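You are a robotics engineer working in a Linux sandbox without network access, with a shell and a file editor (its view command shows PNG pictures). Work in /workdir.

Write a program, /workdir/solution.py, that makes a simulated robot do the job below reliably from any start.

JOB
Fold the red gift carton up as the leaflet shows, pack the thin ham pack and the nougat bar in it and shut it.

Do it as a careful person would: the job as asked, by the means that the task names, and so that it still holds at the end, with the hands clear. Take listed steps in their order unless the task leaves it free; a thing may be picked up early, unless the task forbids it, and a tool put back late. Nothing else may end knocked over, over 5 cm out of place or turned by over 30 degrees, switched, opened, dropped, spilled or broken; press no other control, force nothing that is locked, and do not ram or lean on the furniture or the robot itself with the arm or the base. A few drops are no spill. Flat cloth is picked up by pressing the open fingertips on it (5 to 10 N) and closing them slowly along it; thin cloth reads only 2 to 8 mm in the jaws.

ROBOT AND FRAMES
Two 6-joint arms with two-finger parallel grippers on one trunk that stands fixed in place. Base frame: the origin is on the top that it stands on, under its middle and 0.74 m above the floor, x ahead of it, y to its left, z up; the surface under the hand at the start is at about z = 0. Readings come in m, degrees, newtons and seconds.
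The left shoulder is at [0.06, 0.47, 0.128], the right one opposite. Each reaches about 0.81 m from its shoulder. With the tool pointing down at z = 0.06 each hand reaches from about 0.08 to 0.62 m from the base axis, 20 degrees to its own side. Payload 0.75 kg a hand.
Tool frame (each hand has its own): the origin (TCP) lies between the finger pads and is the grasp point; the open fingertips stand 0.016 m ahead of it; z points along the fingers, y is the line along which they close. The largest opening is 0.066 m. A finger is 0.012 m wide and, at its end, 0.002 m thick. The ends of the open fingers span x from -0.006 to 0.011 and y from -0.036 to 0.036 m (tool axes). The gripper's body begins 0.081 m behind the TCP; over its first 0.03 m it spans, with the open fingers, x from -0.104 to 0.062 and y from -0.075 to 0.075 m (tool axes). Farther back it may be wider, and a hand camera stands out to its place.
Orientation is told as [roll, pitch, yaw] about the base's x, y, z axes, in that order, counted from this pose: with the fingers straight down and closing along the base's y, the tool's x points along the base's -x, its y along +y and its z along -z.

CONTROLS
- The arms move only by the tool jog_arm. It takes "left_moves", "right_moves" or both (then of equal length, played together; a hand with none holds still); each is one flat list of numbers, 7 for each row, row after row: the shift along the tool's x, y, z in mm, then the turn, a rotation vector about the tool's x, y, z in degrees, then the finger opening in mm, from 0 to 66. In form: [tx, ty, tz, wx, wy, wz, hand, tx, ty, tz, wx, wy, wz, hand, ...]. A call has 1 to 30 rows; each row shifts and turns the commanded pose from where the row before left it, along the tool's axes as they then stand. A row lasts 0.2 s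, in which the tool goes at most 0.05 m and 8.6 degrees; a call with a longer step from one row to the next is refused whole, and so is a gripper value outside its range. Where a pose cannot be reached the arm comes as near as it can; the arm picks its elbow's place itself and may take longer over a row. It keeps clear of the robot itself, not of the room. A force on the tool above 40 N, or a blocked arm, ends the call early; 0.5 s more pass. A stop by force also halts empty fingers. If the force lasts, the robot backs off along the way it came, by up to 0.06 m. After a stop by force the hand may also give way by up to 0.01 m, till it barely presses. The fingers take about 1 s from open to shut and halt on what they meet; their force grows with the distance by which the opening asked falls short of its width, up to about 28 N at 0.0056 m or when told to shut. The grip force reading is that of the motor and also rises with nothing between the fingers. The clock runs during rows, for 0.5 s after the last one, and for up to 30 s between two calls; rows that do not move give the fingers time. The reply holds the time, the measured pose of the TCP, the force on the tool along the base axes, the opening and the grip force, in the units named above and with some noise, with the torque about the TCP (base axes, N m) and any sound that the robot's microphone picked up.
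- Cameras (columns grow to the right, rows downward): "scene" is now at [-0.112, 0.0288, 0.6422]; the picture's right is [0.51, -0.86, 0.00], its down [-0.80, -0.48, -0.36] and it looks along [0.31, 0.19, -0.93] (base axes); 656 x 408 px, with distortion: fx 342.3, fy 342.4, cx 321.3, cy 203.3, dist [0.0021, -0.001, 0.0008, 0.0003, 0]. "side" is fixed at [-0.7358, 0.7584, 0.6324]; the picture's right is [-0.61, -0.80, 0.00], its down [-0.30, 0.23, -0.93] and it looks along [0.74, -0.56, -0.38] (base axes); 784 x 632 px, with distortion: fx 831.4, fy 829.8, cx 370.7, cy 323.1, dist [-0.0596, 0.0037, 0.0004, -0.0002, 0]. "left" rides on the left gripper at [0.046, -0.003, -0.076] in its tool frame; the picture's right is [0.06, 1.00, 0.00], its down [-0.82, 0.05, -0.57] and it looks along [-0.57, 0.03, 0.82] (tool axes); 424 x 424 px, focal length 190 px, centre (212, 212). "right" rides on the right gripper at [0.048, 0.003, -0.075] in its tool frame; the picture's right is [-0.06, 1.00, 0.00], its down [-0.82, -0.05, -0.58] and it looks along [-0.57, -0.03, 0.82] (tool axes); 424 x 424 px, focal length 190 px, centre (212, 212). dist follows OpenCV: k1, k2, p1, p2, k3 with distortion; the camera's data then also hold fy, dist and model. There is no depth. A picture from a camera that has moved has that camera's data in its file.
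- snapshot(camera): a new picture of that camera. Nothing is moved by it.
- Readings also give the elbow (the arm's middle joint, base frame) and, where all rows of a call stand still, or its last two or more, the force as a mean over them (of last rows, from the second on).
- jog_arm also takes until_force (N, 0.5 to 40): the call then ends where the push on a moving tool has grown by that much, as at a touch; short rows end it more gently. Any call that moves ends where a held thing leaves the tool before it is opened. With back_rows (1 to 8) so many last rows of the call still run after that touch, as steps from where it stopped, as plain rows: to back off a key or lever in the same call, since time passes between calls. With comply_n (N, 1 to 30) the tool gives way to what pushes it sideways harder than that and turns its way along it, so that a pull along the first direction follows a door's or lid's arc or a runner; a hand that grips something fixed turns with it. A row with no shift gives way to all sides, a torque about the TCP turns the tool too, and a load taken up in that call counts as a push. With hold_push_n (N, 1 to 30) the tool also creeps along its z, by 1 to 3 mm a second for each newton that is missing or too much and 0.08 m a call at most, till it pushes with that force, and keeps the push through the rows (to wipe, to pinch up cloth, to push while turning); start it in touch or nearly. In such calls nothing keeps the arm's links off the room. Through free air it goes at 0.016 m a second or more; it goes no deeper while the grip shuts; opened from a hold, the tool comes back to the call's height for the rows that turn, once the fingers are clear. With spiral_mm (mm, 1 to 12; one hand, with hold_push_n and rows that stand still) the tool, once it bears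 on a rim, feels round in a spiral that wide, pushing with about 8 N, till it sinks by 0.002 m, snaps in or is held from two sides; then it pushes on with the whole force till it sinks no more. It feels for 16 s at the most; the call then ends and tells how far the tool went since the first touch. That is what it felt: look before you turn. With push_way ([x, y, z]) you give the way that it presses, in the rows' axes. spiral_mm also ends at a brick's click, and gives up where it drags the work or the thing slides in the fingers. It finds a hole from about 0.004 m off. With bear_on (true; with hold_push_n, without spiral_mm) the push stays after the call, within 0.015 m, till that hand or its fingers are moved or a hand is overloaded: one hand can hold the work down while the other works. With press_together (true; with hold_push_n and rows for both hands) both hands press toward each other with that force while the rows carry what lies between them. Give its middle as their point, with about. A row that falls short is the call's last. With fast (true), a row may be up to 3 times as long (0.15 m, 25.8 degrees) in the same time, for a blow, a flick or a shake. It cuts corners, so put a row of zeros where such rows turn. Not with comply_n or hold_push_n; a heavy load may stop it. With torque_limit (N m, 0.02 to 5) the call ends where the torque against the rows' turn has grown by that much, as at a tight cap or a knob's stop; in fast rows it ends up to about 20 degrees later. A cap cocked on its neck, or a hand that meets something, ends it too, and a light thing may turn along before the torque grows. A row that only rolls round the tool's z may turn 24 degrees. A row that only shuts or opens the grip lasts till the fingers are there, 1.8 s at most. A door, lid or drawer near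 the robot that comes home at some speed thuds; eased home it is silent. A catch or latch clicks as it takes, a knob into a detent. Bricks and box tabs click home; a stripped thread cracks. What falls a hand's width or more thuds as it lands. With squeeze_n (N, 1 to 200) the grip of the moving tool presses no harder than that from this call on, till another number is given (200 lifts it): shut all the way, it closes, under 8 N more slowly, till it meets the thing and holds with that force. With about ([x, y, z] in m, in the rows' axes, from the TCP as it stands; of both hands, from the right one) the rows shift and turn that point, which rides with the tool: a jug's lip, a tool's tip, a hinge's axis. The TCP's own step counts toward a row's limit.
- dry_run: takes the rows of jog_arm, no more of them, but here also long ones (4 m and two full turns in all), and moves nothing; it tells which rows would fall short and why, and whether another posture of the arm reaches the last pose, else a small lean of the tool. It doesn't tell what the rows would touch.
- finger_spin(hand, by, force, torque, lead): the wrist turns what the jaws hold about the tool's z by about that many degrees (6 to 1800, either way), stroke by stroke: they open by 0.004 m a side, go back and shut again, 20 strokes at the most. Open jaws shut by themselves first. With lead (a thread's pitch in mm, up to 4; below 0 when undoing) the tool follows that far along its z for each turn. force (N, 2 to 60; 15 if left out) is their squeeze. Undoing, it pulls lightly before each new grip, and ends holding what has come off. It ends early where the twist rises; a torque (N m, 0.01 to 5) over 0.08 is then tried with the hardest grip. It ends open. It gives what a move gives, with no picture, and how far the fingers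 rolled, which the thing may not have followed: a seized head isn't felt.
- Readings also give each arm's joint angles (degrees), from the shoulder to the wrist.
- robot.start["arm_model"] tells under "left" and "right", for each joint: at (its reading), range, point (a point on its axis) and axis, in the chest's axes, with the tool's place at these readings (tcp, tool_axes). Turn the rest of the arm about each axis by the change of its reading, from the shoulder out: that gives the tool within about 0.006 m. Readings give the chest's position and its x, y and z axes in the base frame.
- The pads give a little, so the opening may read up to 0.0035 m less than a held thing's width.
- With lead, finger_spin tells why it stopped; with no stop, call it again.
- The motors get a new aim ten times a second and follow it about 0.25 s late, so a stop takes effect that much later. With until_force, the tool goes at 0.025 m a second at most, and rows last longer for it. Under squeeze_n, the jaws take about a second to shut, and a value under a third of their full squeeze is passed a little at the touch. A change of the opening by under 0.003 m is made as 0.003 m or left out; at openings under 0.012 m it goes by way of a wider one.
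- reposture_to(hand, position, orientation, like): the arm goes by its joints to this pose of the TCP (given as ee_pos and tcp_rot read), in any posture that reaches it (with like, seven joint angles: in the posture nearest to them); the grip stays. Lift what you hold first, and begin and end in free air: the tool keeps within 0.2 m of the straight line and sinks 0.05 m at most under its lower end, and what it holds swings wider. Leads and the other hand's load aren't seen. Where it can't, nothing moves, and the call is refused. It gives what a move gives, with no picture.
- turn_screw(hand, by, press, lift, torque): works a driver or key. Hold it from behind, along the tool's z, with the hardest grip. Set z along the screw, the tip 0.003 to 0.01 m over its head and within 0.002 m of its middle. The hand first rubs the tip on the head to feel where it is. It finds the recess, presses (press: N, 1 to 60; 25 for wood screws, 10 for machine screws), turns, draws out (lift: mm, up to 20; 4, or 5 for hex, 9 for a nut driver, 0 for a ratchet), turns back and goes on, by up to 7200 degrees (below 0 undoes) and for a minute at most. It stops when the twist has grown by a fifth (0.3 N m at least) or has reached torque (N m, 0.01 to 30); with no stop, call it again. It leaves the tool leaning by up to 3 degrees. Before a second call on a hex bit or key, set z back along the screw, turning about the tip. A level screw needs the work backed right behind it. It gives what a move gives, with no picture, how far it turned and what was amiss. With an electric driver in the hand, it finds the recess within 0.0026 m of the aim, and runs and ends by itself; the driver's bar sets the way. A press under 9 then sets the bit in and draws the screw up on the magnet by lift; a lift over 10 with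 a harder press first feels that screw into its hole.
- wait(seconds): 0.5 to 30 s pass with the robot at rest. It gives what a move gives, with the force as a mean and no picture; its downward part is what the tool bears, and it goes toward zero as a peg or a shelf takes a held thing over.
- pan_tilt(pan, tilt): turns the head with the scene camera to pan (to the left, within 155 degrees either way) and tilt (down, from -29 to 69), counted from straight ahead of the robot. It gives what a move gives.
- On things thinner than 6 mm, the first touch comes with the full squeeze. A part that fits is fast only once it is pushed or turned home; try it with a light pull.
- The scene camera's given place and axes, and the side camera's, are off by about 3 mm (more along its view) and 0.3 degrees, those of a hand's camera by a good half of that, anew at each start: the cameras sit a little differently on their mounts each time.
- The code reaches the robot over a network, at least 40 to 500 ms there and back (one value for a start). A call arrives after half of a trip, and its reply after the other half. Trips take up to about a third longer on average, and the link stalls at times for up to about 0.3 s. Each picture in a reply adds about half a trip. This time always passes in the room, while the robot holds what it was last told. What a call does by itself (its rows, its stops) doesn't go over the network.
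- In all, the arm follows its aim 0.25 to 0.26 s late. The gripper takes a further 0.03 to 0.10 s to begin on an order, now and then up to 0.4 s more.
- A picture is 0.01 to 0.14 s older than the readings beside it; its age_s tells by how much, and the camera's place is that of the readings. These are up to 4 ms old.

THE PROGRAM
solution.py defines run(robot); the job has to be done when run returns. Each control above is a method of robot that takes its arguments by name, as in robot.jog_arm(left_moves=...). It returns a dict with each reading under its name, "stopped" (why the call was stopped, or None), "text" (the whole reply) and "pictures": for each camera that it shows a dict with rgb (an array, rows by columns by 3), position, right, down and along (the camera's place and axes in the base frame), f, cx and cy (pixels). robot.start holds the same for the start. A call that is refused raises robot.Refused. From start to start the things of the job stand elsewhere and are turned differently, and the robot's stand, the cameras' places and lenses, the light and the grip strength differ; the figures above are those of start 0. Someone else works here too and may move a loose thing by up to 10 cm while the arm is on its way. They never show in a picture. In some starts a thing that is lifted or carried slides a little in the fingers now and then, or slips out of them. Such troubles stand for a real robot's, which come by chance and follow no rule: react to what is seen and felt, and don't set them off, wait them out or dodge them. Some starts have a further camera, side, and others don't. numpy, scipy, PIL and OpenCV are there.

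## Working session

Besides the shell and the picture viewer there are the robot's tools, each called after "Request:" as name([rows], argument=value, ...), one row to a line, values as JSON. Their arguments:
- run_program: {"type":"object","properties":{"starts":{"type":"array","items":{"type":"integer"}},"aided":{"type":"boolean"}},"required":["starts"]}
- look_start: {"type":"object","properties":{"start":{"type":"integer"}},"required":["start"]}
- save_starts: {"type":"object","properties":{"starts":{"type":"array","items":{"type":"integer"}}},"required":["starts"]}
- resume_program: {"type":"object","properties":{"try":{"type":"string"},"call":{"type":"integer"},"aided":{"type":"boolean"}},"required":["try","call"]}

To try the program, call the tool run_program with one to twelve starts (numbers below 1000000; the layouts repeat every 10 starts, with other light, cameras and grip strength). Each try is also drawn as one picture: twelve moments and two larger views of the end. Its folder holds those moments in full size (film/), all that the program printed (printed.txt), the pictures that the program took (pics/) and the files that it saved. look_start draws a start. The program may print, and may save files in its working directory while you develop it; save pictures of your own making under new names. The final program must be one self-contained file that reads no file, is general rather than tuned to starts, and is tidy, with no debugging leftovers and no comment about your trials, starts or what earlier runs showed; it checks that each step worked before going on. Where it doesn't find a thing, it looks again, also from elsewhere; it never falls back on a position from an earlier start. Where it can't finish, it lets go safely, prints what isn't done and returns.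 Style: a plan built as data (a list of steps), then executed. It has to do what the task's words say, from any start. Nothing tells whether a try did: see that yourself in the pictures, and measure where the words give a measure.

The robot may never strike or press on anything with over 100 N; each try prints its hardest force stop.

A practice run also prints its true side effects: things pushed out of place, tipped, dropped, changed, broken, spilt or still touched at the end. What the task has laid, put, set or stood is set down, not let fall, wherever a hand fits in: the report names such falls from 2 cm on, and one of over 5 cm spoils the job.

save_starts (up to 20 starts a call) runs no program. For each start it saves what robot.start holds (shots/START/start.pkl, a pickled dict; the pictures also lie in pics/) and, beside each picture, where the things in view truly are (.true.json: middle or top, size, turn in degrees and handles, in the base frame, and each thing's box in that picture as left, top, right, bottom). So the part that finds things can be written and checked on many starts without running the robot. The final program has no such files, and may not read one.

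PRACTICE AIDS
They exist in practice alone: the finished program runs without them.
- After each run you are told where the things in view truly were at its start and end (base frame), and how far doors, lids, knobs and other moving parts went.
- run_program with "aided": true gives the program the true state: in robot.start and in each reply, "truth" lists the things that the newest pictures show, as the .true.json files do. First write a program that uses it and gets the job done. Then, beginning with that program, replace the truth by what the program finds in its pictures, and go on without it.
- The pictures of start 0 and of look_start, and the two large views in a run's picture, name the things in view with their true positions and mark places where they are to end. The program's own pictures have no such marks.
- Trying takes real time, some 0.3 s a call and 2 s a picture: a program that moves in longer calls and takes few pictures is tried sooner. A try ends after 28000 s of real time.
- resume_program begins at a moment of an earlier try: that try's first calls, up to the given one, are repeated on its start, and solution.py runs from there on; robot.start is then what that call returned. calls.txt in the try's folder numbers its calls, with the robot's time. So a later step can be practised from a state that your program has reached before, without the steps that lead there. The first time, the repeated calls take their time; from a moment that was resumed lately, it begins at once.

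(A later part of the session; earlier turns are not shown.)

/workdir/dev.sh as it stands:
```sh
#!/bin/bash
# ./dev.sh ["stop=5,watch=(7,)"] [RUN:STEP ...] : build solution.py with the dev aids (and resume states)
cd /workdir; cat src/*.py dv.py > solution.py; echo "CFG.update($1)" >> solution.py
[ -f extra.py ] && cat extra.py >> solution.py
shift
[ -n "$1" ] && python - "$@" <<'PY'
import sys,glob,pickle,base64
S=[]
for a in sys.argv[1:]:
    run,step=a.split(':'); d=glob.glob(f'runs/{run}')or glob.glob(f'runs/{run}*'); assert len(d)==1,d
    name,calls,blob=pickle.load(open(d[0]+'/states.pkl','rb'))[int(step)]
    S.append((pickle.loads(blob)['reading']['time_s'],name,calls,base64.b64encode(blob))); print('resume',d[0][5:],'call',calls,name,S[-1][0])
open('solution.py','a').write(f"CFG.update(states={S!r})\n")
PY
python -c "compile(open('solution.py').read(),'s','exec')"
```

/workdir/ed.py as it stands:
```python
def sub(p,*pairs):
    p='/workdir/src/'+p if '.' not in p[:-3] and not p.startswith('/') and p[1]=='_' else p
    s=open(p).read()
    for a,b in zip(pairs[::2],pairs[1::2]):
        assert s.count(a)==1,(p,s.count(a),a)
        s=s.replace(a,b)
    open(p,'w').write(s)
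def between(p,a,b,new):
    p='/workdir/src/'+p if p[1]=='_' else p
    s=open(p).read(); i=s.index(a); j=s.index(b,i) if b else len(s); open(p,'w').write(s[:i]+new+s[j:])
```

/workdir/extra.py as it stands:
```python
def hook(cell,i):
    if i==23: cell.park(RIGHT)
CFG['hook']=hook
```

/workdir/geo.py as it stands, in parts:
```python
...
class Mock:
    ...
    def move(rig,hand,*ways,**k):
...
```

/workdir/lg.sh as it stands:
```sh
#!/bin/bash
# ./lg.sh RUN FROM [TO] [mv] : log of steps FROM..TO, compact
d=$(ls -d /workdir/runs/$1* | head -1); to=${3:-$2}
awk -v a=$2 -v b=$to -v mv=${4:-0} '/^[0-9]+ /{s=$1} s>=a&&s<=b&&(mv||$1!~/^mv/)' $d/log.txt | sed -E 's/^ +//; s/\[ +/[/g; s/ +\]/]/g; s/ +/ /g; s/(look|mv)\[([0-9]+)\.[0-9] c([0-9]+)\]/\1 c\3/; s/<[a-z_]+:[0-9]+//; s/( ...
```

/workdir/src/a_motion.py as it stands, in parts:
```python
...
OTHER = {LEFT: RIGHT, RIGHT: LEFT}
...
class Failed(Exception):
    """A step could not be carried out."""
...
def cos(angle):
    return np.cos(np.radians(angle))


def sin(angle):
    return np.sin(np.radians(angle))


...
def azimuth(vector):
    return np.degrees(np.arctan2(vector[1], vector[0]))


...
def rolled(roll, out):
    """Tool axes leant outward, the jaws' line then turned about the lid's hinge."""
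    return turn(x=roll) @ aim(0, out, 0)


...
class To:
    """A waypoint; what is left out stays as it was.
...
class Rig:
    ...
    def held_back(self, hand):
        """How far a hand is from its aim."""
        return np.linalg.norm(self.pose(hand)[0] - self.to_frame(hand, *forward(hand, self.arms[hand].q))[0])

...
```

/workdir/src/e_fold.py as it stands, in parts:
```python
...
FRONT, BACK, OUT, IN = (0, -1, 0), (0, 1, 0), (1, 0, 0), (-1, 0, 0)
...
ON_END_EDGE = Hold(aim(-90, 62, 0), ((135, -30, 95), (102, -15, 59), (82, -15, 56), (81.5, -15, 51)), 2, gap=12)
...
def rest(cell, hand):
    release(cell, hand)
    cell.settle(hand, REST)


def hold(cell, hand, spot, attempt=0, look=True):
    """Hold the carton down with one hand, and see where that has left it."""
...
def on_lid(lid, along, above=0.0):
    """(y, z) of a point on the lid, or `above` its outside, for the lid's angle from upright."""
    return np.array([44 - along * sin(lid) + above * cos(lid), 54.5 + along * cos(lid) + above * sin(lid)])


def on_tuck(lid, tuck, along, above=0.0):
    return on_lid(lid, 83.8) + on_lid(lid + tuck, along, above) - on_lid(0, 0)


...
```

```bash
cd /workdir && W=170 ./lg.sh 077_start43 23 23 1 | sed 's/|H.*F[0-9]*//' | grep -v "release\|rest\|withdraw\|park" | sed -n '1,60p'
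```

```text
23 shut the lid [1075.2 c401 cpu0]
c407 hold:1168 l to[135 -30 95] e[-0.3 0.3 -0.9] F[1 -2 0] w24.0 
look c409 hold:1170 err[0.6 -3 0.1] n174/0.87 ~B:88 ~lid:-34 
c411 hold:1176 l to[81 -15 51] e[-1.1 0.9 0.1] F[3 -2 4] w12.4 moved[4 0.9 1]
c413 hold:1180 l to[82 -15 51] e[-1 0.9 -2.3] F[-0 1 17] w14.4 Lt=94 Li=86
look c414 hold:1183 err[0.5 -2.8 -0.6] n174/0.89 ~B:89 ~lid:-33 
c416 shut_lid:1525 r to[150 40 200] e[-0.2 -1.8 0] F[2 -4 -2] w0.0 
c418 shut_lid:1525 r to[70 120 170] e[1.1 0.3 -2] F[3 -4 -1] w0.0 
c420 shut_lid:1525 r to[20 112 102] e[-0.5 1.4 -3.4] F[4 -5 -1] w0.0 
c422 shut_lid:1526 r to[20 100 98] e[-1.5 -1.8 -0.1] F[-3 5 -0] w0.0 
c424 shut_lid:1526 r to[20 87 105] e[-3.5 -2.5 -0.8] F[-1 1 -3] w0.0 lid=-25 
c426 shut_lid:1526 r to[20 74 111] e[-3 -2.4 -1.9] F[-3 5 -0] w0.0 lid=-17 
c428 shut_lid:1526 r to[20 60 114] e[-1.8 -2.6 -1.7] F[-4 7 -1] w0.0 B=91 lid=-9 
c430 shut_lid:1526 r to[20 45 116] e[0.1 -2.3 -2] F[-2 5 -1] w0.0 lid=0 
c432 shut_lid:1526 r to[20 35 115] e[0.4 0.1 -1.8] F[1 1 -2] w0.0 lid=8 
c434 shut_lid:1526 r to[20 25 113] e[-1.3 -0.4 0] F[-1 3 -2] w0.0 lid=18 
c436 shut_lid:1526 r to[20 15 108] e[-0.4 -1.2 -1] F[4 -2 2] w0.0 lid=29 
c438 shut_lid:1526 r to[20 6 102] e[-0.6 -0 -1.4] F[3 -3 2] w0.0 lid=39 
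c440 shut_lid:1526 r to[20 -2 95] e[-0.5 0 -1.8] F[3 -3 2] w0.0 lid=49 
c442 shut_lid:1529 r to[20 -19 113] e[1.5 3.1 -2.2] F[-5 7 1] w50.3 lid=47 
c444 shut_lid:1530 r to[20 -21 102] e[-1.1 -4 -0.4] F[-3 4 2] w44.2 lid=49 tuck=52 moved[0.9 -2 -1] 
c446 shut_lid:1530 r to[20 -18 101] e[-1.1 -5.6 -1.5] F[-4 -0 4] w39.1 tuck=69 
c448 shut_lid:1530 r to[20 -16 100] e[-0.9 -7.1 -1.3] F[-3 -1 5] w31.6 tuck=82 
c450 shut_lid:1530 r to[20 -13 100] e[-1.7 -9.4 -2.1] F[-2 -1 5] w28.8 B=89 lid=52 tuck=89 
c452 shut_lid:1530 r to[20 -9 101] e[-1.4 -8.5 -2.2] F[-0 -2 4] w24.0 tuck=92 moved[-1.8 5.1 3] 
c454 shut_lid:1532 r to[20 -18 88] e[-0.8 -6.1 -2.4] F[-0 -3 4] w23.8 lid=63 
c456 shut_lid:1532 r to[20 -24 74] e[-2.3 -7.3 -4.4] F[1 -6 6] w24.3 F=91 lid=74 tuck=84 moved[0.2 2 1] 
c458 shut_lid:1533 r to[20 -35 70] e[0.4 -3 -3.2] F[3 -2 2] w48.1 B=91 lid=72 tuck=56 
c460 shut_lid:1533 r to[20 -36 82] e[-0 -0.6 -1.6] F[2 -2 2] w48.1 tuck=53 
c465 shut_lid:1535 r to[20 -39 74] e[0.6 -0.6 -3.1] F[-2 1 4] w48.1 lid=82
c467 shut_lid:1535 r to[20 -40 63] e[0.5 0.6 2.1] F[2 1 14] w47.5 lid=86 tuck=38
c469 shut_lid:1535 r to[20 -40 63] e[0.4 0.6 2] F[2 -0 16] w47.5 
c472 shut_lid:1538 r to[20 -40 63] e[0.3 0.3 1.7] F[2 -0 8] w47.9 tuck=35
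c474 shut_lid:1538 r to[20 -40 90] e[0.1 0.2 0.1] F[-0 1 -1] w48.1 lid=65 tuck=42
c476 shut_lid:1538 r to[150 -30 130] e[0.1 -0.5 1.4] F[-2 2 -1] w48.1 lid=52 moved[2.8 -2.3 0]
look c482 check_fold:1190 err[-2.1 -4.1 -0.2] n391/0.83 ~B:91 ~lid:52 
Attempt 1 to shut the lid failed: the lid stands at 52 degrees.
NOT DONE from shut the lid
```

```bash
cd /workdir && python - <<'EOF'
from ed import *
between('e_fold.py','def shut_lid','    rest(cell, holder)\n    cell.move(hand, behind(80',
'''def shut_lid(cell, attempt, hand):
    """Push the lid over, bend the tuck flap in between the jaws, guide it behind the front wall, and press."""
    def closing(lid, force, radial=0.0):
        return 0, radial * sin(lid) - force * cos(lid), -force * sin(lid) - radial * cos(lid)

    def behind(lid, roll, out, gap, force=2.5, along=61, **pace):
        point = on_lid(lid, along, 2 + 6 * sin(out) * abs(sin(lid - roll))) if lid > 0 else on_lid(lid, 83.8) + (4, -23)
        return To((10, *point), rolled(roll, out), gap, closing(lid, force), BACK, **pace)

    def caged(lid, tuck, depth, radial, seconds=0.8):
        """One fingertip on the lid and one on the flap, each at `depth` from the fold between them."""
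        rear, fore = on_lid(lid, 84.8 - depth, 1.5), on_tuck(lid, tuck, depth + 1, 1.5)
        roll = azimuth(rear - fore)
        middle = (rear + fore) / 2 + 1.5 * np.array([-sin(roll), cos(roll)])
        return To((10, *middle), rolled(roll, 15), np.linalg.norm(rear - fore), closing(lid, 2.3, radial),
                  seconds=seconds)

    holder = OTHER[hand]
    rest(cell, holder)
    hold(cell, holder, ON_END_EDGE, attempt)
    cell.move(hand, To((150, 40, 200), rolled(-25, 40), 0, free=True), To((60, 120, 170)), To((10, 112, 102), speed=80))
    cell.move(hand, *(behind(lid, min(-27, -0.85 * lid), 31.6 - 0.3 * lid, 0, speed=60) for lid in range(-38, 53, 10)))
    if cell.held_back(hand) > 11:
        raise Failed("something stops the lid")
    cell.move(hand, behind(52, -46, 15, 63, along=54, seconds=1.6))
    cell.move(hand, caged(48, 58, 32, 0, 1.4), caged(46, 76, 31, 3), caged(45, 92, 30, 4), caged(45, 108, 29, 4),
              caged(45, 122, 28, 3))
    cell.move(hand, caged(56, 122, 28, 3), caged(67, 118, 28, 3))
    cell.move(hand, behind(70, 16, 15, 48, 3, seconds=1), behind(72, -12, 15, 48, 3, seconds=1))
''')
EOF
python geo.py from=23 to=23 -q; ./dev.sh "steps=1,watch=(23,),cams=('scene','side'),split=1,attempts=1" 070_start43:23
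```

```text
([], 86, 36, array([94.6, 18.6, 26.9, 59.5, 19.4, 64.1]))
resume 070_start43 call 401 shut the lid 1075.2
```

Request:
resume_program(try="070_start43", call=401, aided=true)

```text
start 43: the program ran to its end; ended at 1191 s after 125 calls; force stops 0; side effects: none; picture: runs/078_start43/film.png
truly, at the start (base frame, m): red gift carton middle [0.29, 0.275, 0.002], turned -149.0 degrees; thin ham pack middle [0.204, 0.503, 0.009], turned -162.0 degrees; red gift carton inside top [0.292, 0.271, 0.003], turned -149.0 degrees; nougat bar middle [0.098, -0.103, 0.008], turned 176.0 degrees; barrel lid middle [0.31, -0.405, 0.014], turned -90.0 degrees; sealing ring middle [0.31, -0.49, 0.005], turned -90.0 degrees; nozzle holder middle [0.312, -0.572, 0.016], turned -80.0 degrees; red gift carton left front ear middle [0.34, 0.386, 0.002], turned to -0.0 degrees (shut 90.0, open 0.0); red gift carton front wall middle [0.253, 0.334, 0.002], turned to 0.0 degrees (shut 90.0, open 0.0); round nozzle middle [0.215, -0.437, 0.029], turned -90.0 degrees; star nozzle middle [0.215, -0.502, 0.029], turned -90.0 degrees; red gift carton left outer wall middle [0.386, 0.333, 0.002], turned to -0.0 degrees (shut 90.0, open 0.0); red gift carton left wall top middle [0.411, 0.349, 0.002], turned to -0.0 degrees (shut 90.0, open 0.0); nozzle block middle [0.215, -0.532, 0.027], turned -90.0 degrees; red gift carton left back ear middle [0.411, 0.269, 0.002], turned to 0.0 degrees (shut 90.0, open 0.0); red gift carton back wall middle [0.326, 0.215, 0.002], turned to -0.0 degrees (shut 90.0, open 0.0)
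truly, at the end (base frame, m): barrel lid middle [0.31, -0.405, 0.014], turned -90.0 degrees; round nozzle middle [0.215, -0.437, 0.029], turned -90.0 degrees; sealing ring middle [0.31, -0.49, 0.005], turned -90.0 degrees; star nozzle middle [0.215, -0.502, 0.029], turned -90.0 degrees; red gift carton right wall top middle [0.307, -0.108, 0.054], turned to 93.3 degrees (shut 90.0, open 0.0); nozzle block middle [0.215, -0.532, 0.027], turned -90.0 degrees; red gift carton right outer wall middle [0.307, -0.112, 0.028], turned to 89.5 degrees (shut 90.0, open 0.0); nozzle holder middle [0.312, -0.572, 0.016], turned -80.0 degrees; red gift carton right inner wall middle [0.307, -0.105, 0.028], turned to 85.9 degrees (shut 90.0, open 0.0); flat nozzle middle [0.215, -0.567, 0.029], turned -90.0 degrees; red gift carton left wall top middle [0.302, 0.057, 0.054], turned to 93.7 degrees (shut 90.0, open 0.0); red gift carton left outer wall middle [0.302, 0.06, 0.028], turned to 89.5 degrees (shut 90.0, open 0.0); red gift carton left inner wall middle [0.302, 0.053, 0.028], turned to 85.5 degrees (shut 90.0, open 0.0); red gift carton lid middle [0.305, -0.026, 0.052], turned to 91.5 degrees (shut 90.0, open 0.0); red gift carton back wall middle [0.347, -0.024, 0.028], turned to 91.4 degrees (shut 90.0, open 0.0); red gift carton front wall middle [0.26, -0.027, 0.028], turned to 89.0 degrees (shut 90.0, open 0.0)
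truly, parts that move: red gift carton left front ear turns from 90 (shut) to 0 (open) degrees: -0 at the start, -0 to -0 on the way, -0 at the end; red gift carton front wall turns from 90 (shut) to 0 (open) degrees: 0 at the start, 0 to 89.5 on the way, 89 at the end; red gift carton left outer wall turns from 90 (shut) to 0 (open) degrees: -0 at the start, -0 to 90.5 on the way, 89.5 at the end; red gift carton left wall top turns from 90 (shut) to 0 (open) degrees: -0 at the start, -0 to 94.4 on the way, 93.7 at the end; red gift carton left back ear turns from 90 (shut) to 0 (open) degrees: 0 at the start, 0 to 0 on the way, 0 at the end; red gift carton back wall turns from 90 (shut) to 0 (open) degrees: -0 at the start, -0 to 91.5 on the way, 91.4 at the end; red gift carton right lid wing turns from 90 (shut) to 0 (open) degrees: 89.6 at the start, 89.6 to 89.6 on the way, 89.6 at the end; red gift carton right wall top turns from 90 (shut) to 0 (open) degrees: 93.7 at the start, 93.3 to 93.7 on the way, 93.3 at the end
```

```bash
cd /workdir && W=170 ./lg.sh 078_start43 23 23 1 | sed 's/|H.*F[0-9]*//' | grep -v "release\|rest\|withdraw\|park" | sed -n '18,60p'
```

```text
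c453 shut_lid:1526 r to[10 6 102] e[-0.2 -0 -1.4] F[4 -3 2] w0.0 lid=38 
c456 shut_lid:1526 r to[10 -2 95] e[-0.6 0.4 -2.3] F[3 -3 2] w0.0 lid=49 
c459 shut_lid:1529 r to[10 -18 113] e[2 1.6 -1.3] F[-6 7 1] w63.0 lid=47 
c462 shut_lid:1530 r to[10 -22 98] e[-1.4 -4.3 -1.1] F[-3 3 2] w56.7 lid=49 tuck=54 
c465 shut_lid:1530 r to[10 -19 96] e[-1 -5.5 -2.1] F[-4 -0 3] w51.4 tuck=72 
c468 shut_lid:1530 r to[10 -16 95] e[-0.8 -6.7 -2.8] F[-4 -0 3] w45.4 lid=51 tuck=83 
c471 shut_lid:1530 r to[10 -13 93] e[-0.3 -6.1 -2.7] F[-4 -1 3] w37.0 tuck=104 
c474 shut_lid:1530 r to[10 -10 92] e[-0.7 -7.3 -2.5] F[-2 -1 3] w28.6 tuck=118 
c477 shut_lid:1532 r to[10 -16 81] e[-1.2 -5.1 -2.8] F[-1 -2 3] w28.6 lid=60 tuck=120 
c480 shut_lid:1532 r to[10 -21 69] e[-1.1 -2.4 -2.8] F[-1 -2 4] w30.1 lid=69 
c483 shut_lid:1533 r to[10 -35 72] e[0.9 4.5 0.8] F[4 1 3] w48.4 lid=64 tuck=105 
c486 shut_lid:1533 r to[10 -36 82] e[0.4 3 -1.3] F[3 0 2] w48.1 lid=68 
c492 shut_lid:1535 r to[10 -39 74] e[0.9 1.3 -2.6] F[-2 2 3] w47.9 lid=80 tuck=98 moved[1.8 -3.1 -1]
c495 shut_lid:1535 r to[10 -40 63] e[1.8 1.3 -3] F[-1 2 6] w47.9 lid=92 tuck=88
c498 shut_lid:1535 r to[10 -40 63] e[1.7 1.4 -3.3] F[1 1 9] w47.7 
c502 shut_lid:1538 r to[10 -40 63] e[1.7 1.1 -3] F[1 -0 3] w48.0 
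c505 shut_lid:1538 r to[12 -39 85] e[0.5 -0.9 -0.7] F[-0 0 -2] w47.9 
c508 shut_lid:1538 r to[150 -30 130] e[1.3 0.4 -2.7] F[-3 3 1] w47.9 
look c514 check_fold:1190 err[-1.4 -4.3 -0] n306/0.76 ~B:91 ~lid:91 
look c517 check_fold:1190 err[-1.5 -4.2 -0.1] n351/0.82 ~B:91 ~lid:92 ~tuck:89 
DONE 1190.4 {'Lw': 92, 'Ro': 90, 'Rt': 94, 'Ri': 86, 'Rw': 90, 'F': 89, 'B': 91, 'lid': 92, 'tuck': 88, 'Lo': 90, 'Lt': 94, 'Li': 86}
```

```bash
cd /workdir && python - <<'EOF'
from ed import *
sub('e_fold.py','''behind(70, 16, 15, 48, 3, seconds=1), behind(72, -12, 15, 48, 3, seconds=1))''','''behind(71, 10, 15, 34, 3, seconds=1), behind(73, -12, 15, 48, 3, seconds=1))''')
EOF
rm extra.py; python geo.py -q; ./dev.sh "hands=0"
```

```text
([], 654, 244, array([87.3, 18.6, 23.9, 45.1, 16.3, 11.1]))
```

Request:
run_program(starts=[120,121,122,123,124,125,126,127,128,129,133,136], aided=true)

```text
start 120: the program ran to its end; ended at 1198 s after 475 calls; force stops 0; side effects: none; picture: runs/079_start120/film.png
truly, at the start (base frame, m): red gift carton middle [0.316, 0.006, 0.002], turned -80.0 degrees; thin ham pack middle [0.217, 0.285, 0.009], turned -9.0 degrees; red gift carton inside top [0.32, 0.006, 0.003], turned -80.0 degrees; nougat bar middle [0.104, -0.055, 0.008], turned 67.0 degrees; red gift carton right outer wall middle [0.336, -0.105, 0.002], turned to -0.0 degrees (shut 90.0, open 0.0); red gift carton right wall top middle [0.341, -0.135, 0.002], turned to -0.0 degrees (shut 90.0, open 0.0); red gift carton right back ear middle [0.401, -0.082, 0.002], turned to 0.0 degrees (shut 90.0, open 0.0); red gift carton right front ear middle [0.267, -0.106, 0.002], turned to -0.0 degrees (shut 90.0, open 0.0); red gift carton right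 inner wall middle [0.346, -0.163, 0.002], turned to -0.0 degrees (shut 90.0, open 0.0); red gift carton back wall middle [0.385, 0.018, 0.002], turned to -0.0 degrees (shut 90.0, open 0.0); red gift carton front wall middle [0.247, -0.007, 0.002], turned to 0.0 degrees (shut 90.0, open 0.0); red gift carton right lid wing middle [0.469, -0.062, 0.002], turned to 0.0 degrees (shut 90.0, open 0.0); red gift carton lid middle [0.452, 0.03, 0.002], turned to -0.0 degrees (shut 90.0, open 0.0); red gift carton left back ear middle [0.365, 0.117, 0.002], turned to 0.0 degrees (shut 90.0, open 0.0); red gift carton left outer wall middle [0.296, 0.116, 0.002], turned to -0.0 degrees (shut 90.0, open 0.0); red gift carton left front ear middle [0.231, 0.093, 0.002], turned to -0.0 degrees (shut 90.0, open 0.0)
truly, at the end (base frame, m): red gift carton middle [0.312, -0.012, 0.002], turned -88.0 degrees; thin ham pack middle [0.315, -0.009, 0.012], turned -88.0 degrees; red gift carton inside top [0.316, -0.012, 0.003], turned -88.0 degrees; nougat bar middle [0.315, -0.011, 0.028], turned 92.0 degrees; barrel lid middle [0.31, -0.455, 0.014], turned -90.0 degrees; round nozzle middle [0.215, -0.488, 0.029], turned -90.0 degrees; sealing ring middle [0.31, -0.54, 0.005], turned -90.0 degrees; star nozzle middle [0.215, -0.553, 0.029], turned -90.0 degrees; red gift carton right wall top middle [0.315, -0.095, 0.054], turned to 94.0 degrees (shut 90.0, open 0.0); red gift carton right outer wall middle [0.316, -0.098, 0.028], turned to 89.5 degrees (shut 90.0, open 0.0); red gift carton right front ear middle [0.29, -0.096, 0.027], turned to 89.3 degrees (shut 90.0, open 0.0); red gift carton right back ear middle [0.34, -0.094, 0.026], turned to 89.3 degrees (shut 90.0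, open 0.0); red gift carton right inner wall middle [0.315, -0.091, 0.028], turned to 85.2 degrees (shut 90.0, open 0.0); red gift carton left wall top middle [0.309, 0.07, 0.054], turned to 92.9 degrees (shut 90.0, open 0.0); red gift carton right lid wing middle [0.317, -0.085, 0.034], turned to 94.3 degrees (shut 90.0, open 0.0); red gift carton left outer wall middle [0.309, 0.074, 0.028], turned to 89.5 degrees (shut 90.0, open 0.0)
truly, parts that move: red gift carton right outer wall turns from 90 (shut) to 0 (open) degrees: -0 at the start, -0 to 90.5 on the way, 89.5 at the end; red gift carton right wall top turns from 90 (shut) to 0 (open) degrees: -0 at the start, -0.7 to 95.4 on the way, 94 at the end; red gift carton right back ear turns from 90 (shut) to 0 (open) degrees: 0 at the start, -1.1 to 154.6 on the way, 89.3 at the end; red gift carton right front ear turns from 90 (shut) to 0 (open) degrees: -0 at the start, -23.2 to 156.3 on the way, 89.3 at the end; red gift carton right inner wall turns from 90 (shut) to 0 (open) degrees: -0 at the start, -1.3 to 109.7 on the way, 85.2 at the end; red gift carton back wall turns from 90 (shut) to 0 (open) degrees: -0 at the start, -0 to 91.5 on the way, 91.4 at the end; red gift carton front wall turns from 90 (shut) to 0 (open) degrees: 0 at the start, 0 to 144.5 on the way, 89 at the end; red gift carton right lid wing turns from 90 (shut) to 0 (open) degrees: 0 at the start, -0.1 to 161.5 on the way, 94.3 at the end

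start 121: the program ran to its end; ended at 1386 s after 540 calls; force stops 4, the hardest at 55 N; side effects: none; picture: runs/079_start121/film.png
truly, at the start (base frame, m): red gift carton middle [0.255, 0.159, 0.002], turned -147.0 degrees; thin ham pack middle [0.17, 0.354, 0.009], turned -167.0 degrees; red gift carton inside top [0.257, 0.156, 0.003], turned -147.0 degrees; nougat bar middle [0.089, -0.177, 0.008], turned 37.0 degrees; barrel lid middle [0.31, -0.405, 0.014], turned -90.0 degrees; sealing ring middle [0.31, -0.49, 0.005], turned -90.0 degrees; nozzle holder middle [0.312, -0.572, 0.016], turned -80.0 degrees; round nozzle middle [0.215, -0.437, 0.029], turned -90.0 degrees; star nozzle middle [0.215, -0.502, 0.029], turned -90.0 degrees; nozzle block middle [0.215, -0.532, 0.027], turned -90.0 degrees; flat nozzle middle [0.215, -0.567, 0.029], turned -90.0 degrees; red gift carton left front ear middle [0.301, 0.271, 0.002], turned to -0.0 degrees (shut 90.0, open 0.0); red gift carton left inner wall middle [0.398, 0.253, 0.002], turned to -0.0 degrees (shut 90.0, open 0.0); red gift carton left wall top middle [0.374, 0.237, 0.002], turned to -0.0 degrees (shut 90.0, open 0.0); red gift carton left outer wall middle [0.349, 0.221, 0.002], turned to -0.0 degrees (shut 90.0, open 0.0); red gift carton front wall middle [0.216, 0.217, 0.002], turned to 0.0 degrees (shut 90.0, open 0.0)
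truly, at the end (base frame, m): red gift carton middle [0.308, -0.02, 0.002], turned -83.0 degrees; thin ham pack middle [0.219, 0.056, 0.009], turned 101.0 degrees; red gift carton inside top [0.312, -0.02, 0.003], turned -83.0 degrees; nougat bar middle [0.064, -0.182, 0.008], turned 58.0 degrees; barrel lid middle [0.31, -0.405, 0.014], turned -90.0 degrees; round nozzle middle [0.215, -0.437, 0.029], turned -90.0 degrees; sealing ring middle [0.31, -0.49, 0.005], turned -90.0 degrees; star nozzle middle [0.215, -0.502, 0.029], turned -90.0 degrees; red gift carton right lid wing middle [0.372, -0.086, 0.098], turned to 94.5 degrees (shut 90.0, open 0.0); red gift carton right wall top middle [0.317, -0.102, 0.054], turned to 93.1 degrees (shut 90.0, open 0.0); nozzle block middle [0.215, -0.532, 0.027], turned -90.0 degrees; red gift carton right outer wall middle [0.317, -0.106, 0.028], turned to 89.5 degrees (shut 90.0, open 0.0); red gift carton right front ear middle [0.292, -0.105, 0.026], turned to 89.3 degrees (shut 90.0, open 0.0); red gift carton right inner wall middle [0.317, -0.098, 0.028], turned to 86.2 degrees (shut 90.0, open 0.0); nozzle holder middle [0.312, -0.572, 0.016], turned -80.0 degrees; red gift carton right back ear middle [0.342, -0.099, 0.027], turned to 89.3 degrees (shut 90.0, open 0.0)
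truly, parts that move: red gift carton left front ear turns from 90 (shut) to 0 (open) degrees: -0 at the start, -21.1 to 157.4 on the way, 89.3 at the end; red gift carton left inner wall turns from 90 (shut) to 0 (open) degrees: -0 at the start, -0 to 108.2 on the way, 85.8 at the end; red gift carton left wall top turns from 90 (shut) to 0 (open) degrees: -0 at the start, -0.1 to 98.8 on the way, 93.4 at the end; red gift carton left outer wall turns from 90 (shut) to 0 (open) degrees: -0 at the start, -0.2 to 90.6 on the way, 89.5 at the end; red gift carton front wall turns from 90 (shut) to 0 (open) degrees: 0 at the start, 0 to 143.7 on the way, 90.9 at the end; red gift carton left back ear turns from 90 (shut) to 0 (open) degrees: 0 at the start, -4.3 to 157.4 on the way, 89.3 at the end; red gift carton right front ear turns from 90 (shut) to 0 (open) degrees: -0 at the start, -21.1 to 156 on the way, 89.3 at the end; red gift carton right outer wall turns from 90 (shut) to 0 (open) degrees: -0 at the start, -0 to 90.5 on the way, 89.5 at the end
NOT DONE pack the ham

start 122: the program ran to its end; ended at 1106 s after 468 calls; force stops 0; side effects: none; picture: runs/079_start122/film.png
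truly, at the start (base frame, m): red gift carton middle [0.17, 0.224, 0.002], turned -43.0 degrees; thin ham pack middle [0.202, 0.451, 0.009], turned 166.0 degrees; red gift carton inside top [0.173, 0.227, 0.003], turned -43.0 degrees; nougat bar middle [0.043, -0.119, 0.008], turned -24.0 degrees; barrel lid middle [0.31, -0.405, 0.014], turned -90.0 degrees; sealing ring middle [0.31, -0.49, 0.005], turned -90.0 degrees; nozzle holder middle [0.312, -0.572, 0.016], turned -80.0 degrees; round nozzle middle [0.215, -0.437, 0.029], turned -90.0 degrees; star nozzle middle [0.215, -0.502, 0.029], turned -90.0 degrees; red gift carton tuck flap middle [0.309, 0.372, 0.002], turned to -0.0 degrees (shut 90.0, open 0.0); nozzle block middle [0.215, -0.532, 0.027], turned -90.0 degrees; flat nozzle middle [0.215, -0.567, 0.029], turned -90.0 degrees; red gift carton left lid wing middle [0.197, 0.388, 0.002], turned to 0.0 degrees (shut 90.0, open 0.0); red gift carton lid middle [0.265, 0.325, 0.002], turned to -0.0 degrees (shut 90.0, open 0.0); red gift carton left back ear middle [0.143, 0.343, 0.002], turned to 0.0 degrees (shut 90.0, open 0.0); red gift carton right lid wing middle [0.333, 0.261, 0.002], turned to 0.0 degrees (shut 90.0, open 0.0)
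truly, at the end (base frame, m): red gift carton middle [0.309, -0.012, 0.002], turned -84.0 degrees; thin ham pack middle [0.313, -0.018, 0.012], turned 96.0 degrees; red gift carton inside top [0.313, -0.011, 0.003], turned -84.0 degrees; nougat bar middle [0.313, -0.013, 0.028], turned -85.0 degrees; barrel lid middle [0.31, -0.405, 0.014], turned -90.0 degrees; round nozzle middle [0.215, -0.437, 0.029], turned -90.0 degrees; sealing ring middle [0.31, -0.49, 0.005], turned -90.0 degrees; star nozzle middle [0.215, -0.502, 0.029], turned -90.0 degrees; nozzle block middle [0.215, -0.532, 0.027], turned -90.0 degrees; red gift carton right wall top middle [0.318, -0.094, 0.054], turned to 93.8 degrees (shut 90.0, open 0.0); nozzle holder middle [0.312, -0.572, 0.016], turned -80.0 degrees; flat nozzle middle [0.215, -0.567, 0.029], turned -90.0 degrees; red gift carton right outer wall middle [0.318, -0.097, 0.028], turned to 89.5 degrees (shut 90.0, open 0.0); red gift carton right front ear middle [0.293, -0.096, 0.027], turned to 89.3 degrees (shut 90.0, open 0.0); red gift carton right inner wall middle [0.317, -0.09, 0.028], turned to 85.4 degrees (shut 90.0, open 0.0); red gift carton right back ear middle [0.342, -0.091, 0.026], turned to 89.3 degrees (shut 90.0, open 0.0)
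truly, parts that move: red gift carton tuck flap turns from 90 (shut) to 0 (open) degrees: -0 at the start, -4.3 to 120.9 on the way, 88 at the end; red gift carton left lid wing turns from 90 (shut) to 0 (open) degrees: 0 at the start, -0.1 to 160.5 on the way, 93.6 at the end; red gift carton lid turns from 90 (shut) to 0 (open) degrees: -0 at the start, -69.5 to 91.5 on the way, 91.5 at the end; red gift carton left back ear turns from 90 (shut) to 0 (open) degrees: 0 at the start, -4.1 to 158.6 on the way, 89.3 at the end; red gift carton right lid wing turns from 90 (shut) to 0 (open) degrees: 0 at the start, -0.1 to 161.5 on the way, 94.2 at the end; red gift carton back wall turns from 90 (shut) to 0 (open) degrees: -0 at the start, -0.1 to 91.5 on the way, 91.4 at the end; red gift carton right back ear turns from 90 (shut) to 0 (open) degrees: 0 at the start, -1.1 to 155.8 on the way, 89.3 at the end; red gift carton right outer wall turns from 90 (shut) to 0 (open) degrees: -0 at the start, -0 to 90.5 on the way, 89.5 at the end

start 123: the program ran to its end; ended at 1360 s after 485 calls; force stops 0; side effects: none; picture: runs/079_start123/film.png
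truly, at the start (base frame, m): red gift carton middle [0.29, 0.275, 0.002], turned -149.0 degrees; thin ham pack middle [0.204, 0.503, 0.009], turned -162.0 degrees; red gift carton inside top [0.292, 0.271, 0.003], turned -149.0 degrees; nougat bar middle [0.098, -0.103, 0.008], turned 176.0 degrees; barrel lid middle [0.31, -0.405, 0.014], turned -90.0 degrees; sealing ring middle [0.31, -0.49, 0.005], turned -90.0 degrees; nozzle holder middle [0.312, -0.572, 0.016], turned -80.0 degrees; round nozzle middle [0.215, -0.437, 0.029], turned -90.0 degrees; star nozzle middle [0.215, -0.502, 0.029], turned -90.0 degrees; nozzle block middle [0.215, -0.532, 0.027], turned -90.0 degrees; flat nozzle middle [0.215, -0.567, 0.029], turned -90.0 degrees; red gift carton front wall middle [0.253, 0.334, 0.002], turned to 0.0 degrees (shut 90.0, open 0.0); red gift carton left front ear middle [0.34, 0.386, 0.002], turned to -0.0 degrees (shut 90.0, open 0.0); red gift carton left outer wall middle [0.386, 0.333, 0.002], turned to -0.0 degrees (shut 90.0, open 0.0); red gift carton back wall middle [0.326, 0.215, 0.002], turned to -0.0 degrees (shut 90.0, open 0.0); red gift carton right front ear middle [0.168, 0.281, 0.002], turned to -0.0 degrees (shut 90.0, open 0.0)
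truly, at the end (base frame, m): red gift carton middle [0.306, -0.023, 0.002], turned -88.0 degrees; thin ham pack middle [0.31, -0.03, 0.012], turned 91.0 degrees; red gift carton inside top [0.31, -0.023, 0.003], turned -88.0 degrees; nougat bar middle [0.31, -0.022, 0.028], turned 91.0 degrees; barrel lid middle [0.31, -0.405, 0.014], turned -90.0 degrees; round nozzle middle [0.215, -0.437, 0.029], turned -90.0 degrees; sealing ring middle [0.31, -0.49, 0.005], turned -90.0 degrees; star nozzle middle [0.215, -0.502, 0.029], turned -90.0 degrees; red gift carton right wall top middle [0.309, -0.106, 0.054], turned to 93.1 degrees (shut 90.0, open 0.0); nozzle block middle [0.215, -0.532, 0.027], turned -90.0 degrees; red gift carton right outer wall middle [0.309, -0.109, 0.028], turned to 89.5 degrees (shut 90.0, open 0.0); nozzle holder middle [0.312, -0.572, 0.016], turned -80.0 degrees; red gift carton right back ear middle [0.333, -0.105, 0.026], turned to 89.3 degrees (shut 90.0, open 0.0); red gift carton right inner wall middle [0.309, -0.102, 0.028], turned to 86.1 degrees (shut 90.0, open 0.0); red gift carton right front ear middle [0.283, -0.106, 0.027], turned to 89.3 degrees (shut 90.0, open 0.0); red gift carton right lid wing middle [0.31, -0.097, 0.034], turned to 90.3 degrees (shut 90.0, open 0.0)
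truly, parts that move: red gift carton front wall turns from 90 (shut) to 0 (open) degrees: 0 at the start, 0 to 144.9 on the way, 89 at the end; red gift carton left front ear turns from 90 (shut) to 0 (open) degrees: -0 at the start, -24.3 to 154.9 on the way, 89.3 at the end; red gift carton left outer wall turns from 90 (shut) to 0 (open) degrees: -0 at the start, -0.1 to 90.5 on the way, 89.5 at the end; red gift carton back wall turns from 90 (shut) to 0 (open) degrees: -0 at the start, -0 to 91.5 on the way, 91.4 at the end; red gift carton right front ear turns from 90 (shut) to 0 (open) degrees: -0 at the start, -24.3 to 155 on the way, 89.3 at the end; red gift carton left wall top turns from 90 (shut) to 0 (open) degrees: -0 at the start, -0.5 to 99.4 on the way, 93.8 at the end; red gift carton left back ear turns from 90 (shut) to 0 (open) degrees: 0 at the start, -3.7 to 159.5 on the way, 89.3 at the end; red gift carton left inner wall turns from 90 (shut) to 0 (open) degrees: -0 at the start, -0 to 109.6 on the way, 85.4 at the end

start 124: the program ran to its end; ended at 1361 s after 536 calls; force stops 0; side effects: none; picture: runs/079_start124/film.png
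truly, at the start (base frame, m): red gift carton middle [0.231, 0.181, 0.002], turned 82.0 degrees; thin ham pack middle [0.265, 0.525, 0.009], turned -87.0 degrees; red gift carton inside top [0.227, 0.181, 0.003], turned 82.0 degrees; nougat bar middle [0.285, -0.136, 0.008], turned -24.0 degrees; sealing ring middle [0.31, -0.49, 0.005], turned -90.0 degrees; barrel lid middle [0.31, -0.405, 0.014], turned -90.0 degrees; nozzle holder middle [0.312, -0.572, 0.016], turned -80.0 degrees; round nozzle middle [0.215, -0.437, 0.029], turned -90.0 degrees; star nozzle middle [0.215, -0.502, 0.029], turned -90.0 degrees; nozzle block middle [0.215, -0.532, 0.027], turned -90.0 degrees; red gift carton right inner wall middle [0.254, 0.351, 0.002], turned to -0.0 degrees (shut 90.0, open 0.0); red gift carton right wall top middle [0.25, 0.322, 0.002], turned to -0.0 degrees (shut 90.0, open 0.0); red gift carton right outer wall middle [0.246, 0.292, 0.002], turned to -0.0 degrees (shut 90.0, open 0.0); red gift carton right front ear middle [0.312, 0.272, 0.002], turned to -0.0 degrees (shut 90.0, open 0.0); red gift carton right back ear middle [0.177, 0.29, 0.002], turned to 0.0 degrees (shut 90.0, open 0.0); gift box leaflet middle [0.593, 0.275, 0.133], turned -73.0 degrees
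truly, at the end (base frame, m): red gift carton middle [0.309, -0.019, 0.002], turned -86.0 degrees; thin ham pack middle [0.312, -0.022, 0.012], turned 93.0 degrees; red gift carton inside top [0.313, -0.019, 0.003], turned -86.0 degrees; nougat bar middle [0.314, -0.018, 0.028], turned 92.0 degrees; barrel lid middle [0.31, -0.405, 0.014], turned -90.0 degrees; round nozzle middle [0.215, -0.437, 0.029], turned -90.0 degrees; sealing ring middle [0.31, -0.49, 0.005], turned -90.0 degrees; star nozzle middle [0.215, -0.502, 0.029], turned -90.0 degrees; nozzle block middle [0.215, -0.532, 0.027], turned -90.0 degrees; red gift carton right wall top middle [0.314, -0.102, 0.054], turned to 93.4 degrees (shut 90.0, open 0.0); nozzle holder middle [0.312, -0.572, 0.016], turned -80.0 degrees; red gift carton right outer wall middle [0.315, -0.105, 0.028], turned to 89.5 degrees (shut 90.0, open 0.0); flat nozzle middle [0.215, -0.567, 0.029], turned -90.0 degrees; red gift carton right front ear middle [0.289, -0.103, 0.027], turned to 89.3 degrees (shut 90.0, open 0.0); red gift carton right inner wall middle [0.314, -0.098, 0.028], turned to 85.8 degrees (shut 90.0, open 0.0); red gift carton right lid wing middle [0.315, -0.093, 0.034], turned to 89.9 degrees (shut 90.0, open 0.0)
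truly, parts that move: red gift carton right inner wall turns from 90 (shut) to 0 (open) degrees: -0 at the start, -0 to 109.8 on the way, 85.8 at the end; red gift carton right wall top turns from 90 (shut) to 0 (open) degrees: -0 at the start, -0.1 to 94.7 on the way, 93.4 at the end; red gift carton right outer wall turns from 90 (shut) to 0 (open) degrees: -0 at the start, -0 to 90.5 on the way, 89.5 at the end; red gift carton right front ear turns from 90 (shut) to 0 (open) degrees: -0 at the start, -19.9 to 156.8 on the way, 89.3 at the end; red gift carton right back ear turns from 90 (shut) to 0 (open) degrees: 0 at the start, -1.1 to 158 on the way, 89.3 at the end; red gift carton front wall turns from 90 (shut) to 0 (open) degrees: 0 at the start, 0 to 143.3 on the way, 89 at the end; red gift carton right lid wing turns from 90 (shut) to 0 (open) degrees: 0 at the start, 0 to 172 on the way, 89.9 at the end; red gift carton back wall turns from 90 (shut) to 0 (open) degrees: -0 at the start, -0.1 to 91.5 on the way, 91.4 at the end

start 125: the program ran to its end; ended at 1227 s after 526 calls; force stops 0; side effects: none; picture: runs/079_start125/film.png
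truly, at the start (base frame, m): red gift carton middle [0.352, 0.146, 0.002], turned -37.0 degrees; thin ham pack middle [0.128, 0.218, 0.009], turned 68.0 degrees; red gift carton inside top [0.355, 0.149, 0.003], turned -37.0 degrees; nougat bar middle [0.291, -0.198, 0.008], turned 113.0 degrees; red gift carton right front ear middle [0.391, 0.03, 0.002], turned to -0.0 degrees (shut 90.0, open 0.0); red gift carton left lid wing middle [0.363, 0.312, 0.002], turned to 0.0 degrees (shut 90.0, open 0.0); red gift carton lid middle [0.437, 0.255, 0.002], turned to -0.0 degrees (shut 90.0, open 0.0); red gift carton back wall middle [0.395, 0.201, 0.002], turned to -0.0 degrees (shut 90.0, open 0.0); red gift carton left back ear middle [0.314, 0.261, 0.002], turned to 0.0 degrees (shut 90.0, open 0.0); red gift carton front wall middle [0.31, 0.09, 0.002], turned to 0.0 degrees (shut 90.0, open 0.0); red gift carton right outer wall middle [0.442, 0.077, 0.002], turned to -0.0 degrees (shut 90.0, open 0.0); red gift carton right wall top middle [0.465, 0.059, 0.002], turned to -0.0 degrees (shut 90.0, open 0.0); red gift carton tuck flap middle [0.476, 0.307, 0.002], turned to -0.0 degrees (shut 90.0, open 0.0); red gift carton right inner wall middle [0.488, 0.041, 0.002], turned to -0.0 degrees (shut 90.0, open 0.0); red gift carton left outer wall middle [0.263, 0.214, 0.002], turned to -0.0 degrees (shut 90.0, open 0.0); red gift carton left wall top middle [0.24, 0.232, 0.002], turned to -0.0 degrees (shut 90.0, open 0.0)
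truly, at the end (base frame, m): red gift carton middle [0.309, -0.003, 0.002], turned -86.0 degrees; thin ham pack middle [0.313, -0.005, 0.012], turned 94.0 degrees; red gift carton inside top [0.313, -0.003, 0.003], turned -86.0 degrees; nougat bar middle [0.313, -0.002, 0.028], turned 94.0 degrees; barrel lid middle [0.31, -0.505, 0.014], turned -90.0 degrees; round nozzle middle [0.215, -0.538, 0.029], turned -90.0 degrees; red gift carton right wall top middle [0.316, -0.085, 0.054], turned to 92.8 degrees (shut 90.0, open 0.0); red gift carton left wall top middle [0.303, 0.08, 0.054], turned to 93.6 degrees (shut 90.0, open 0.0); red gift carton right outer wall middle [0.316, -0.089, 0.028], turned to 89.5 degrees (shut 90.0, open 0.0); red gift carton right front ear middle [0.29, -0.087, 0.027], turned to 89.3 degrees (shut 90.0, open 0.0); red gift carton right inner wall middle [0.315, -0.082, 0.029], turned to 86.4 degrees (shut 90.0, open 0.0); red gift carton right back ear middle [0.34, -0.083, 0.026], turned to 89.3 degrees (shut 90.0, open 0.0); red gift carton right lid wing middle [0.317, -0.076, 0.034], turned to 91.9 degrees (shut 90.0, open 0.0); red gift carton left outer wall middle [0.303, 0.083, 0.028], turned to 89.5 degrees (shut 90.0, open 0.0); red gift carton left back ear middle [0.328, 0.081, 0.026], turned to 89.3 degrees (shut 90.0, open 0.0); red gift carton left front ear middle [0.278, 0.078, 0.027], turned to 89.3 degrees (shut 90.0, open 0.0)
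truly, parts that move: red gift carton right front ear turns from 90 (shut) to 0 (open) degrees: -0 at the start, -19.9 to 157.2 on the way, 89.3 at the end; red gift carton left lid wing turns from 90 (shut) to 0 (open) degrees: 0 at the start, 0 to 159.4 on the way, 92.8 at the end; red gift carton lid turns from 90 (shut) to 0 (open) degrees: -0 at the start, -73.6 to 91.5 on the way, 91.5 at the end; red gift carton back wall turns from 90 (shut) to 0 (open) degrees: -0 at the start, -0.1 to 91.5 on the way, 91.4 at the end; red gift carton left back ear turns from 90 (shut) to 0 (open) degrees: 0 at the start, -4.7 to 158.4 on the way, 89.3 at the end; red gift carton front wall turns from 90 (shut) to 0 (open) degrees: 0 at the start, 0 to 143.3 on the way, 89 at the end; red gift carton right outer wall turns from 90 (shut) to 0 (open) degrees: -0 at the start, -0 to 90.5 on the way, 89.5 at the end; red gift carton right wall top turns from 90 (shut) to 0 (open) degrees: -0 at the start, -0.1 to 95.1 on the way, 92.8 at the end

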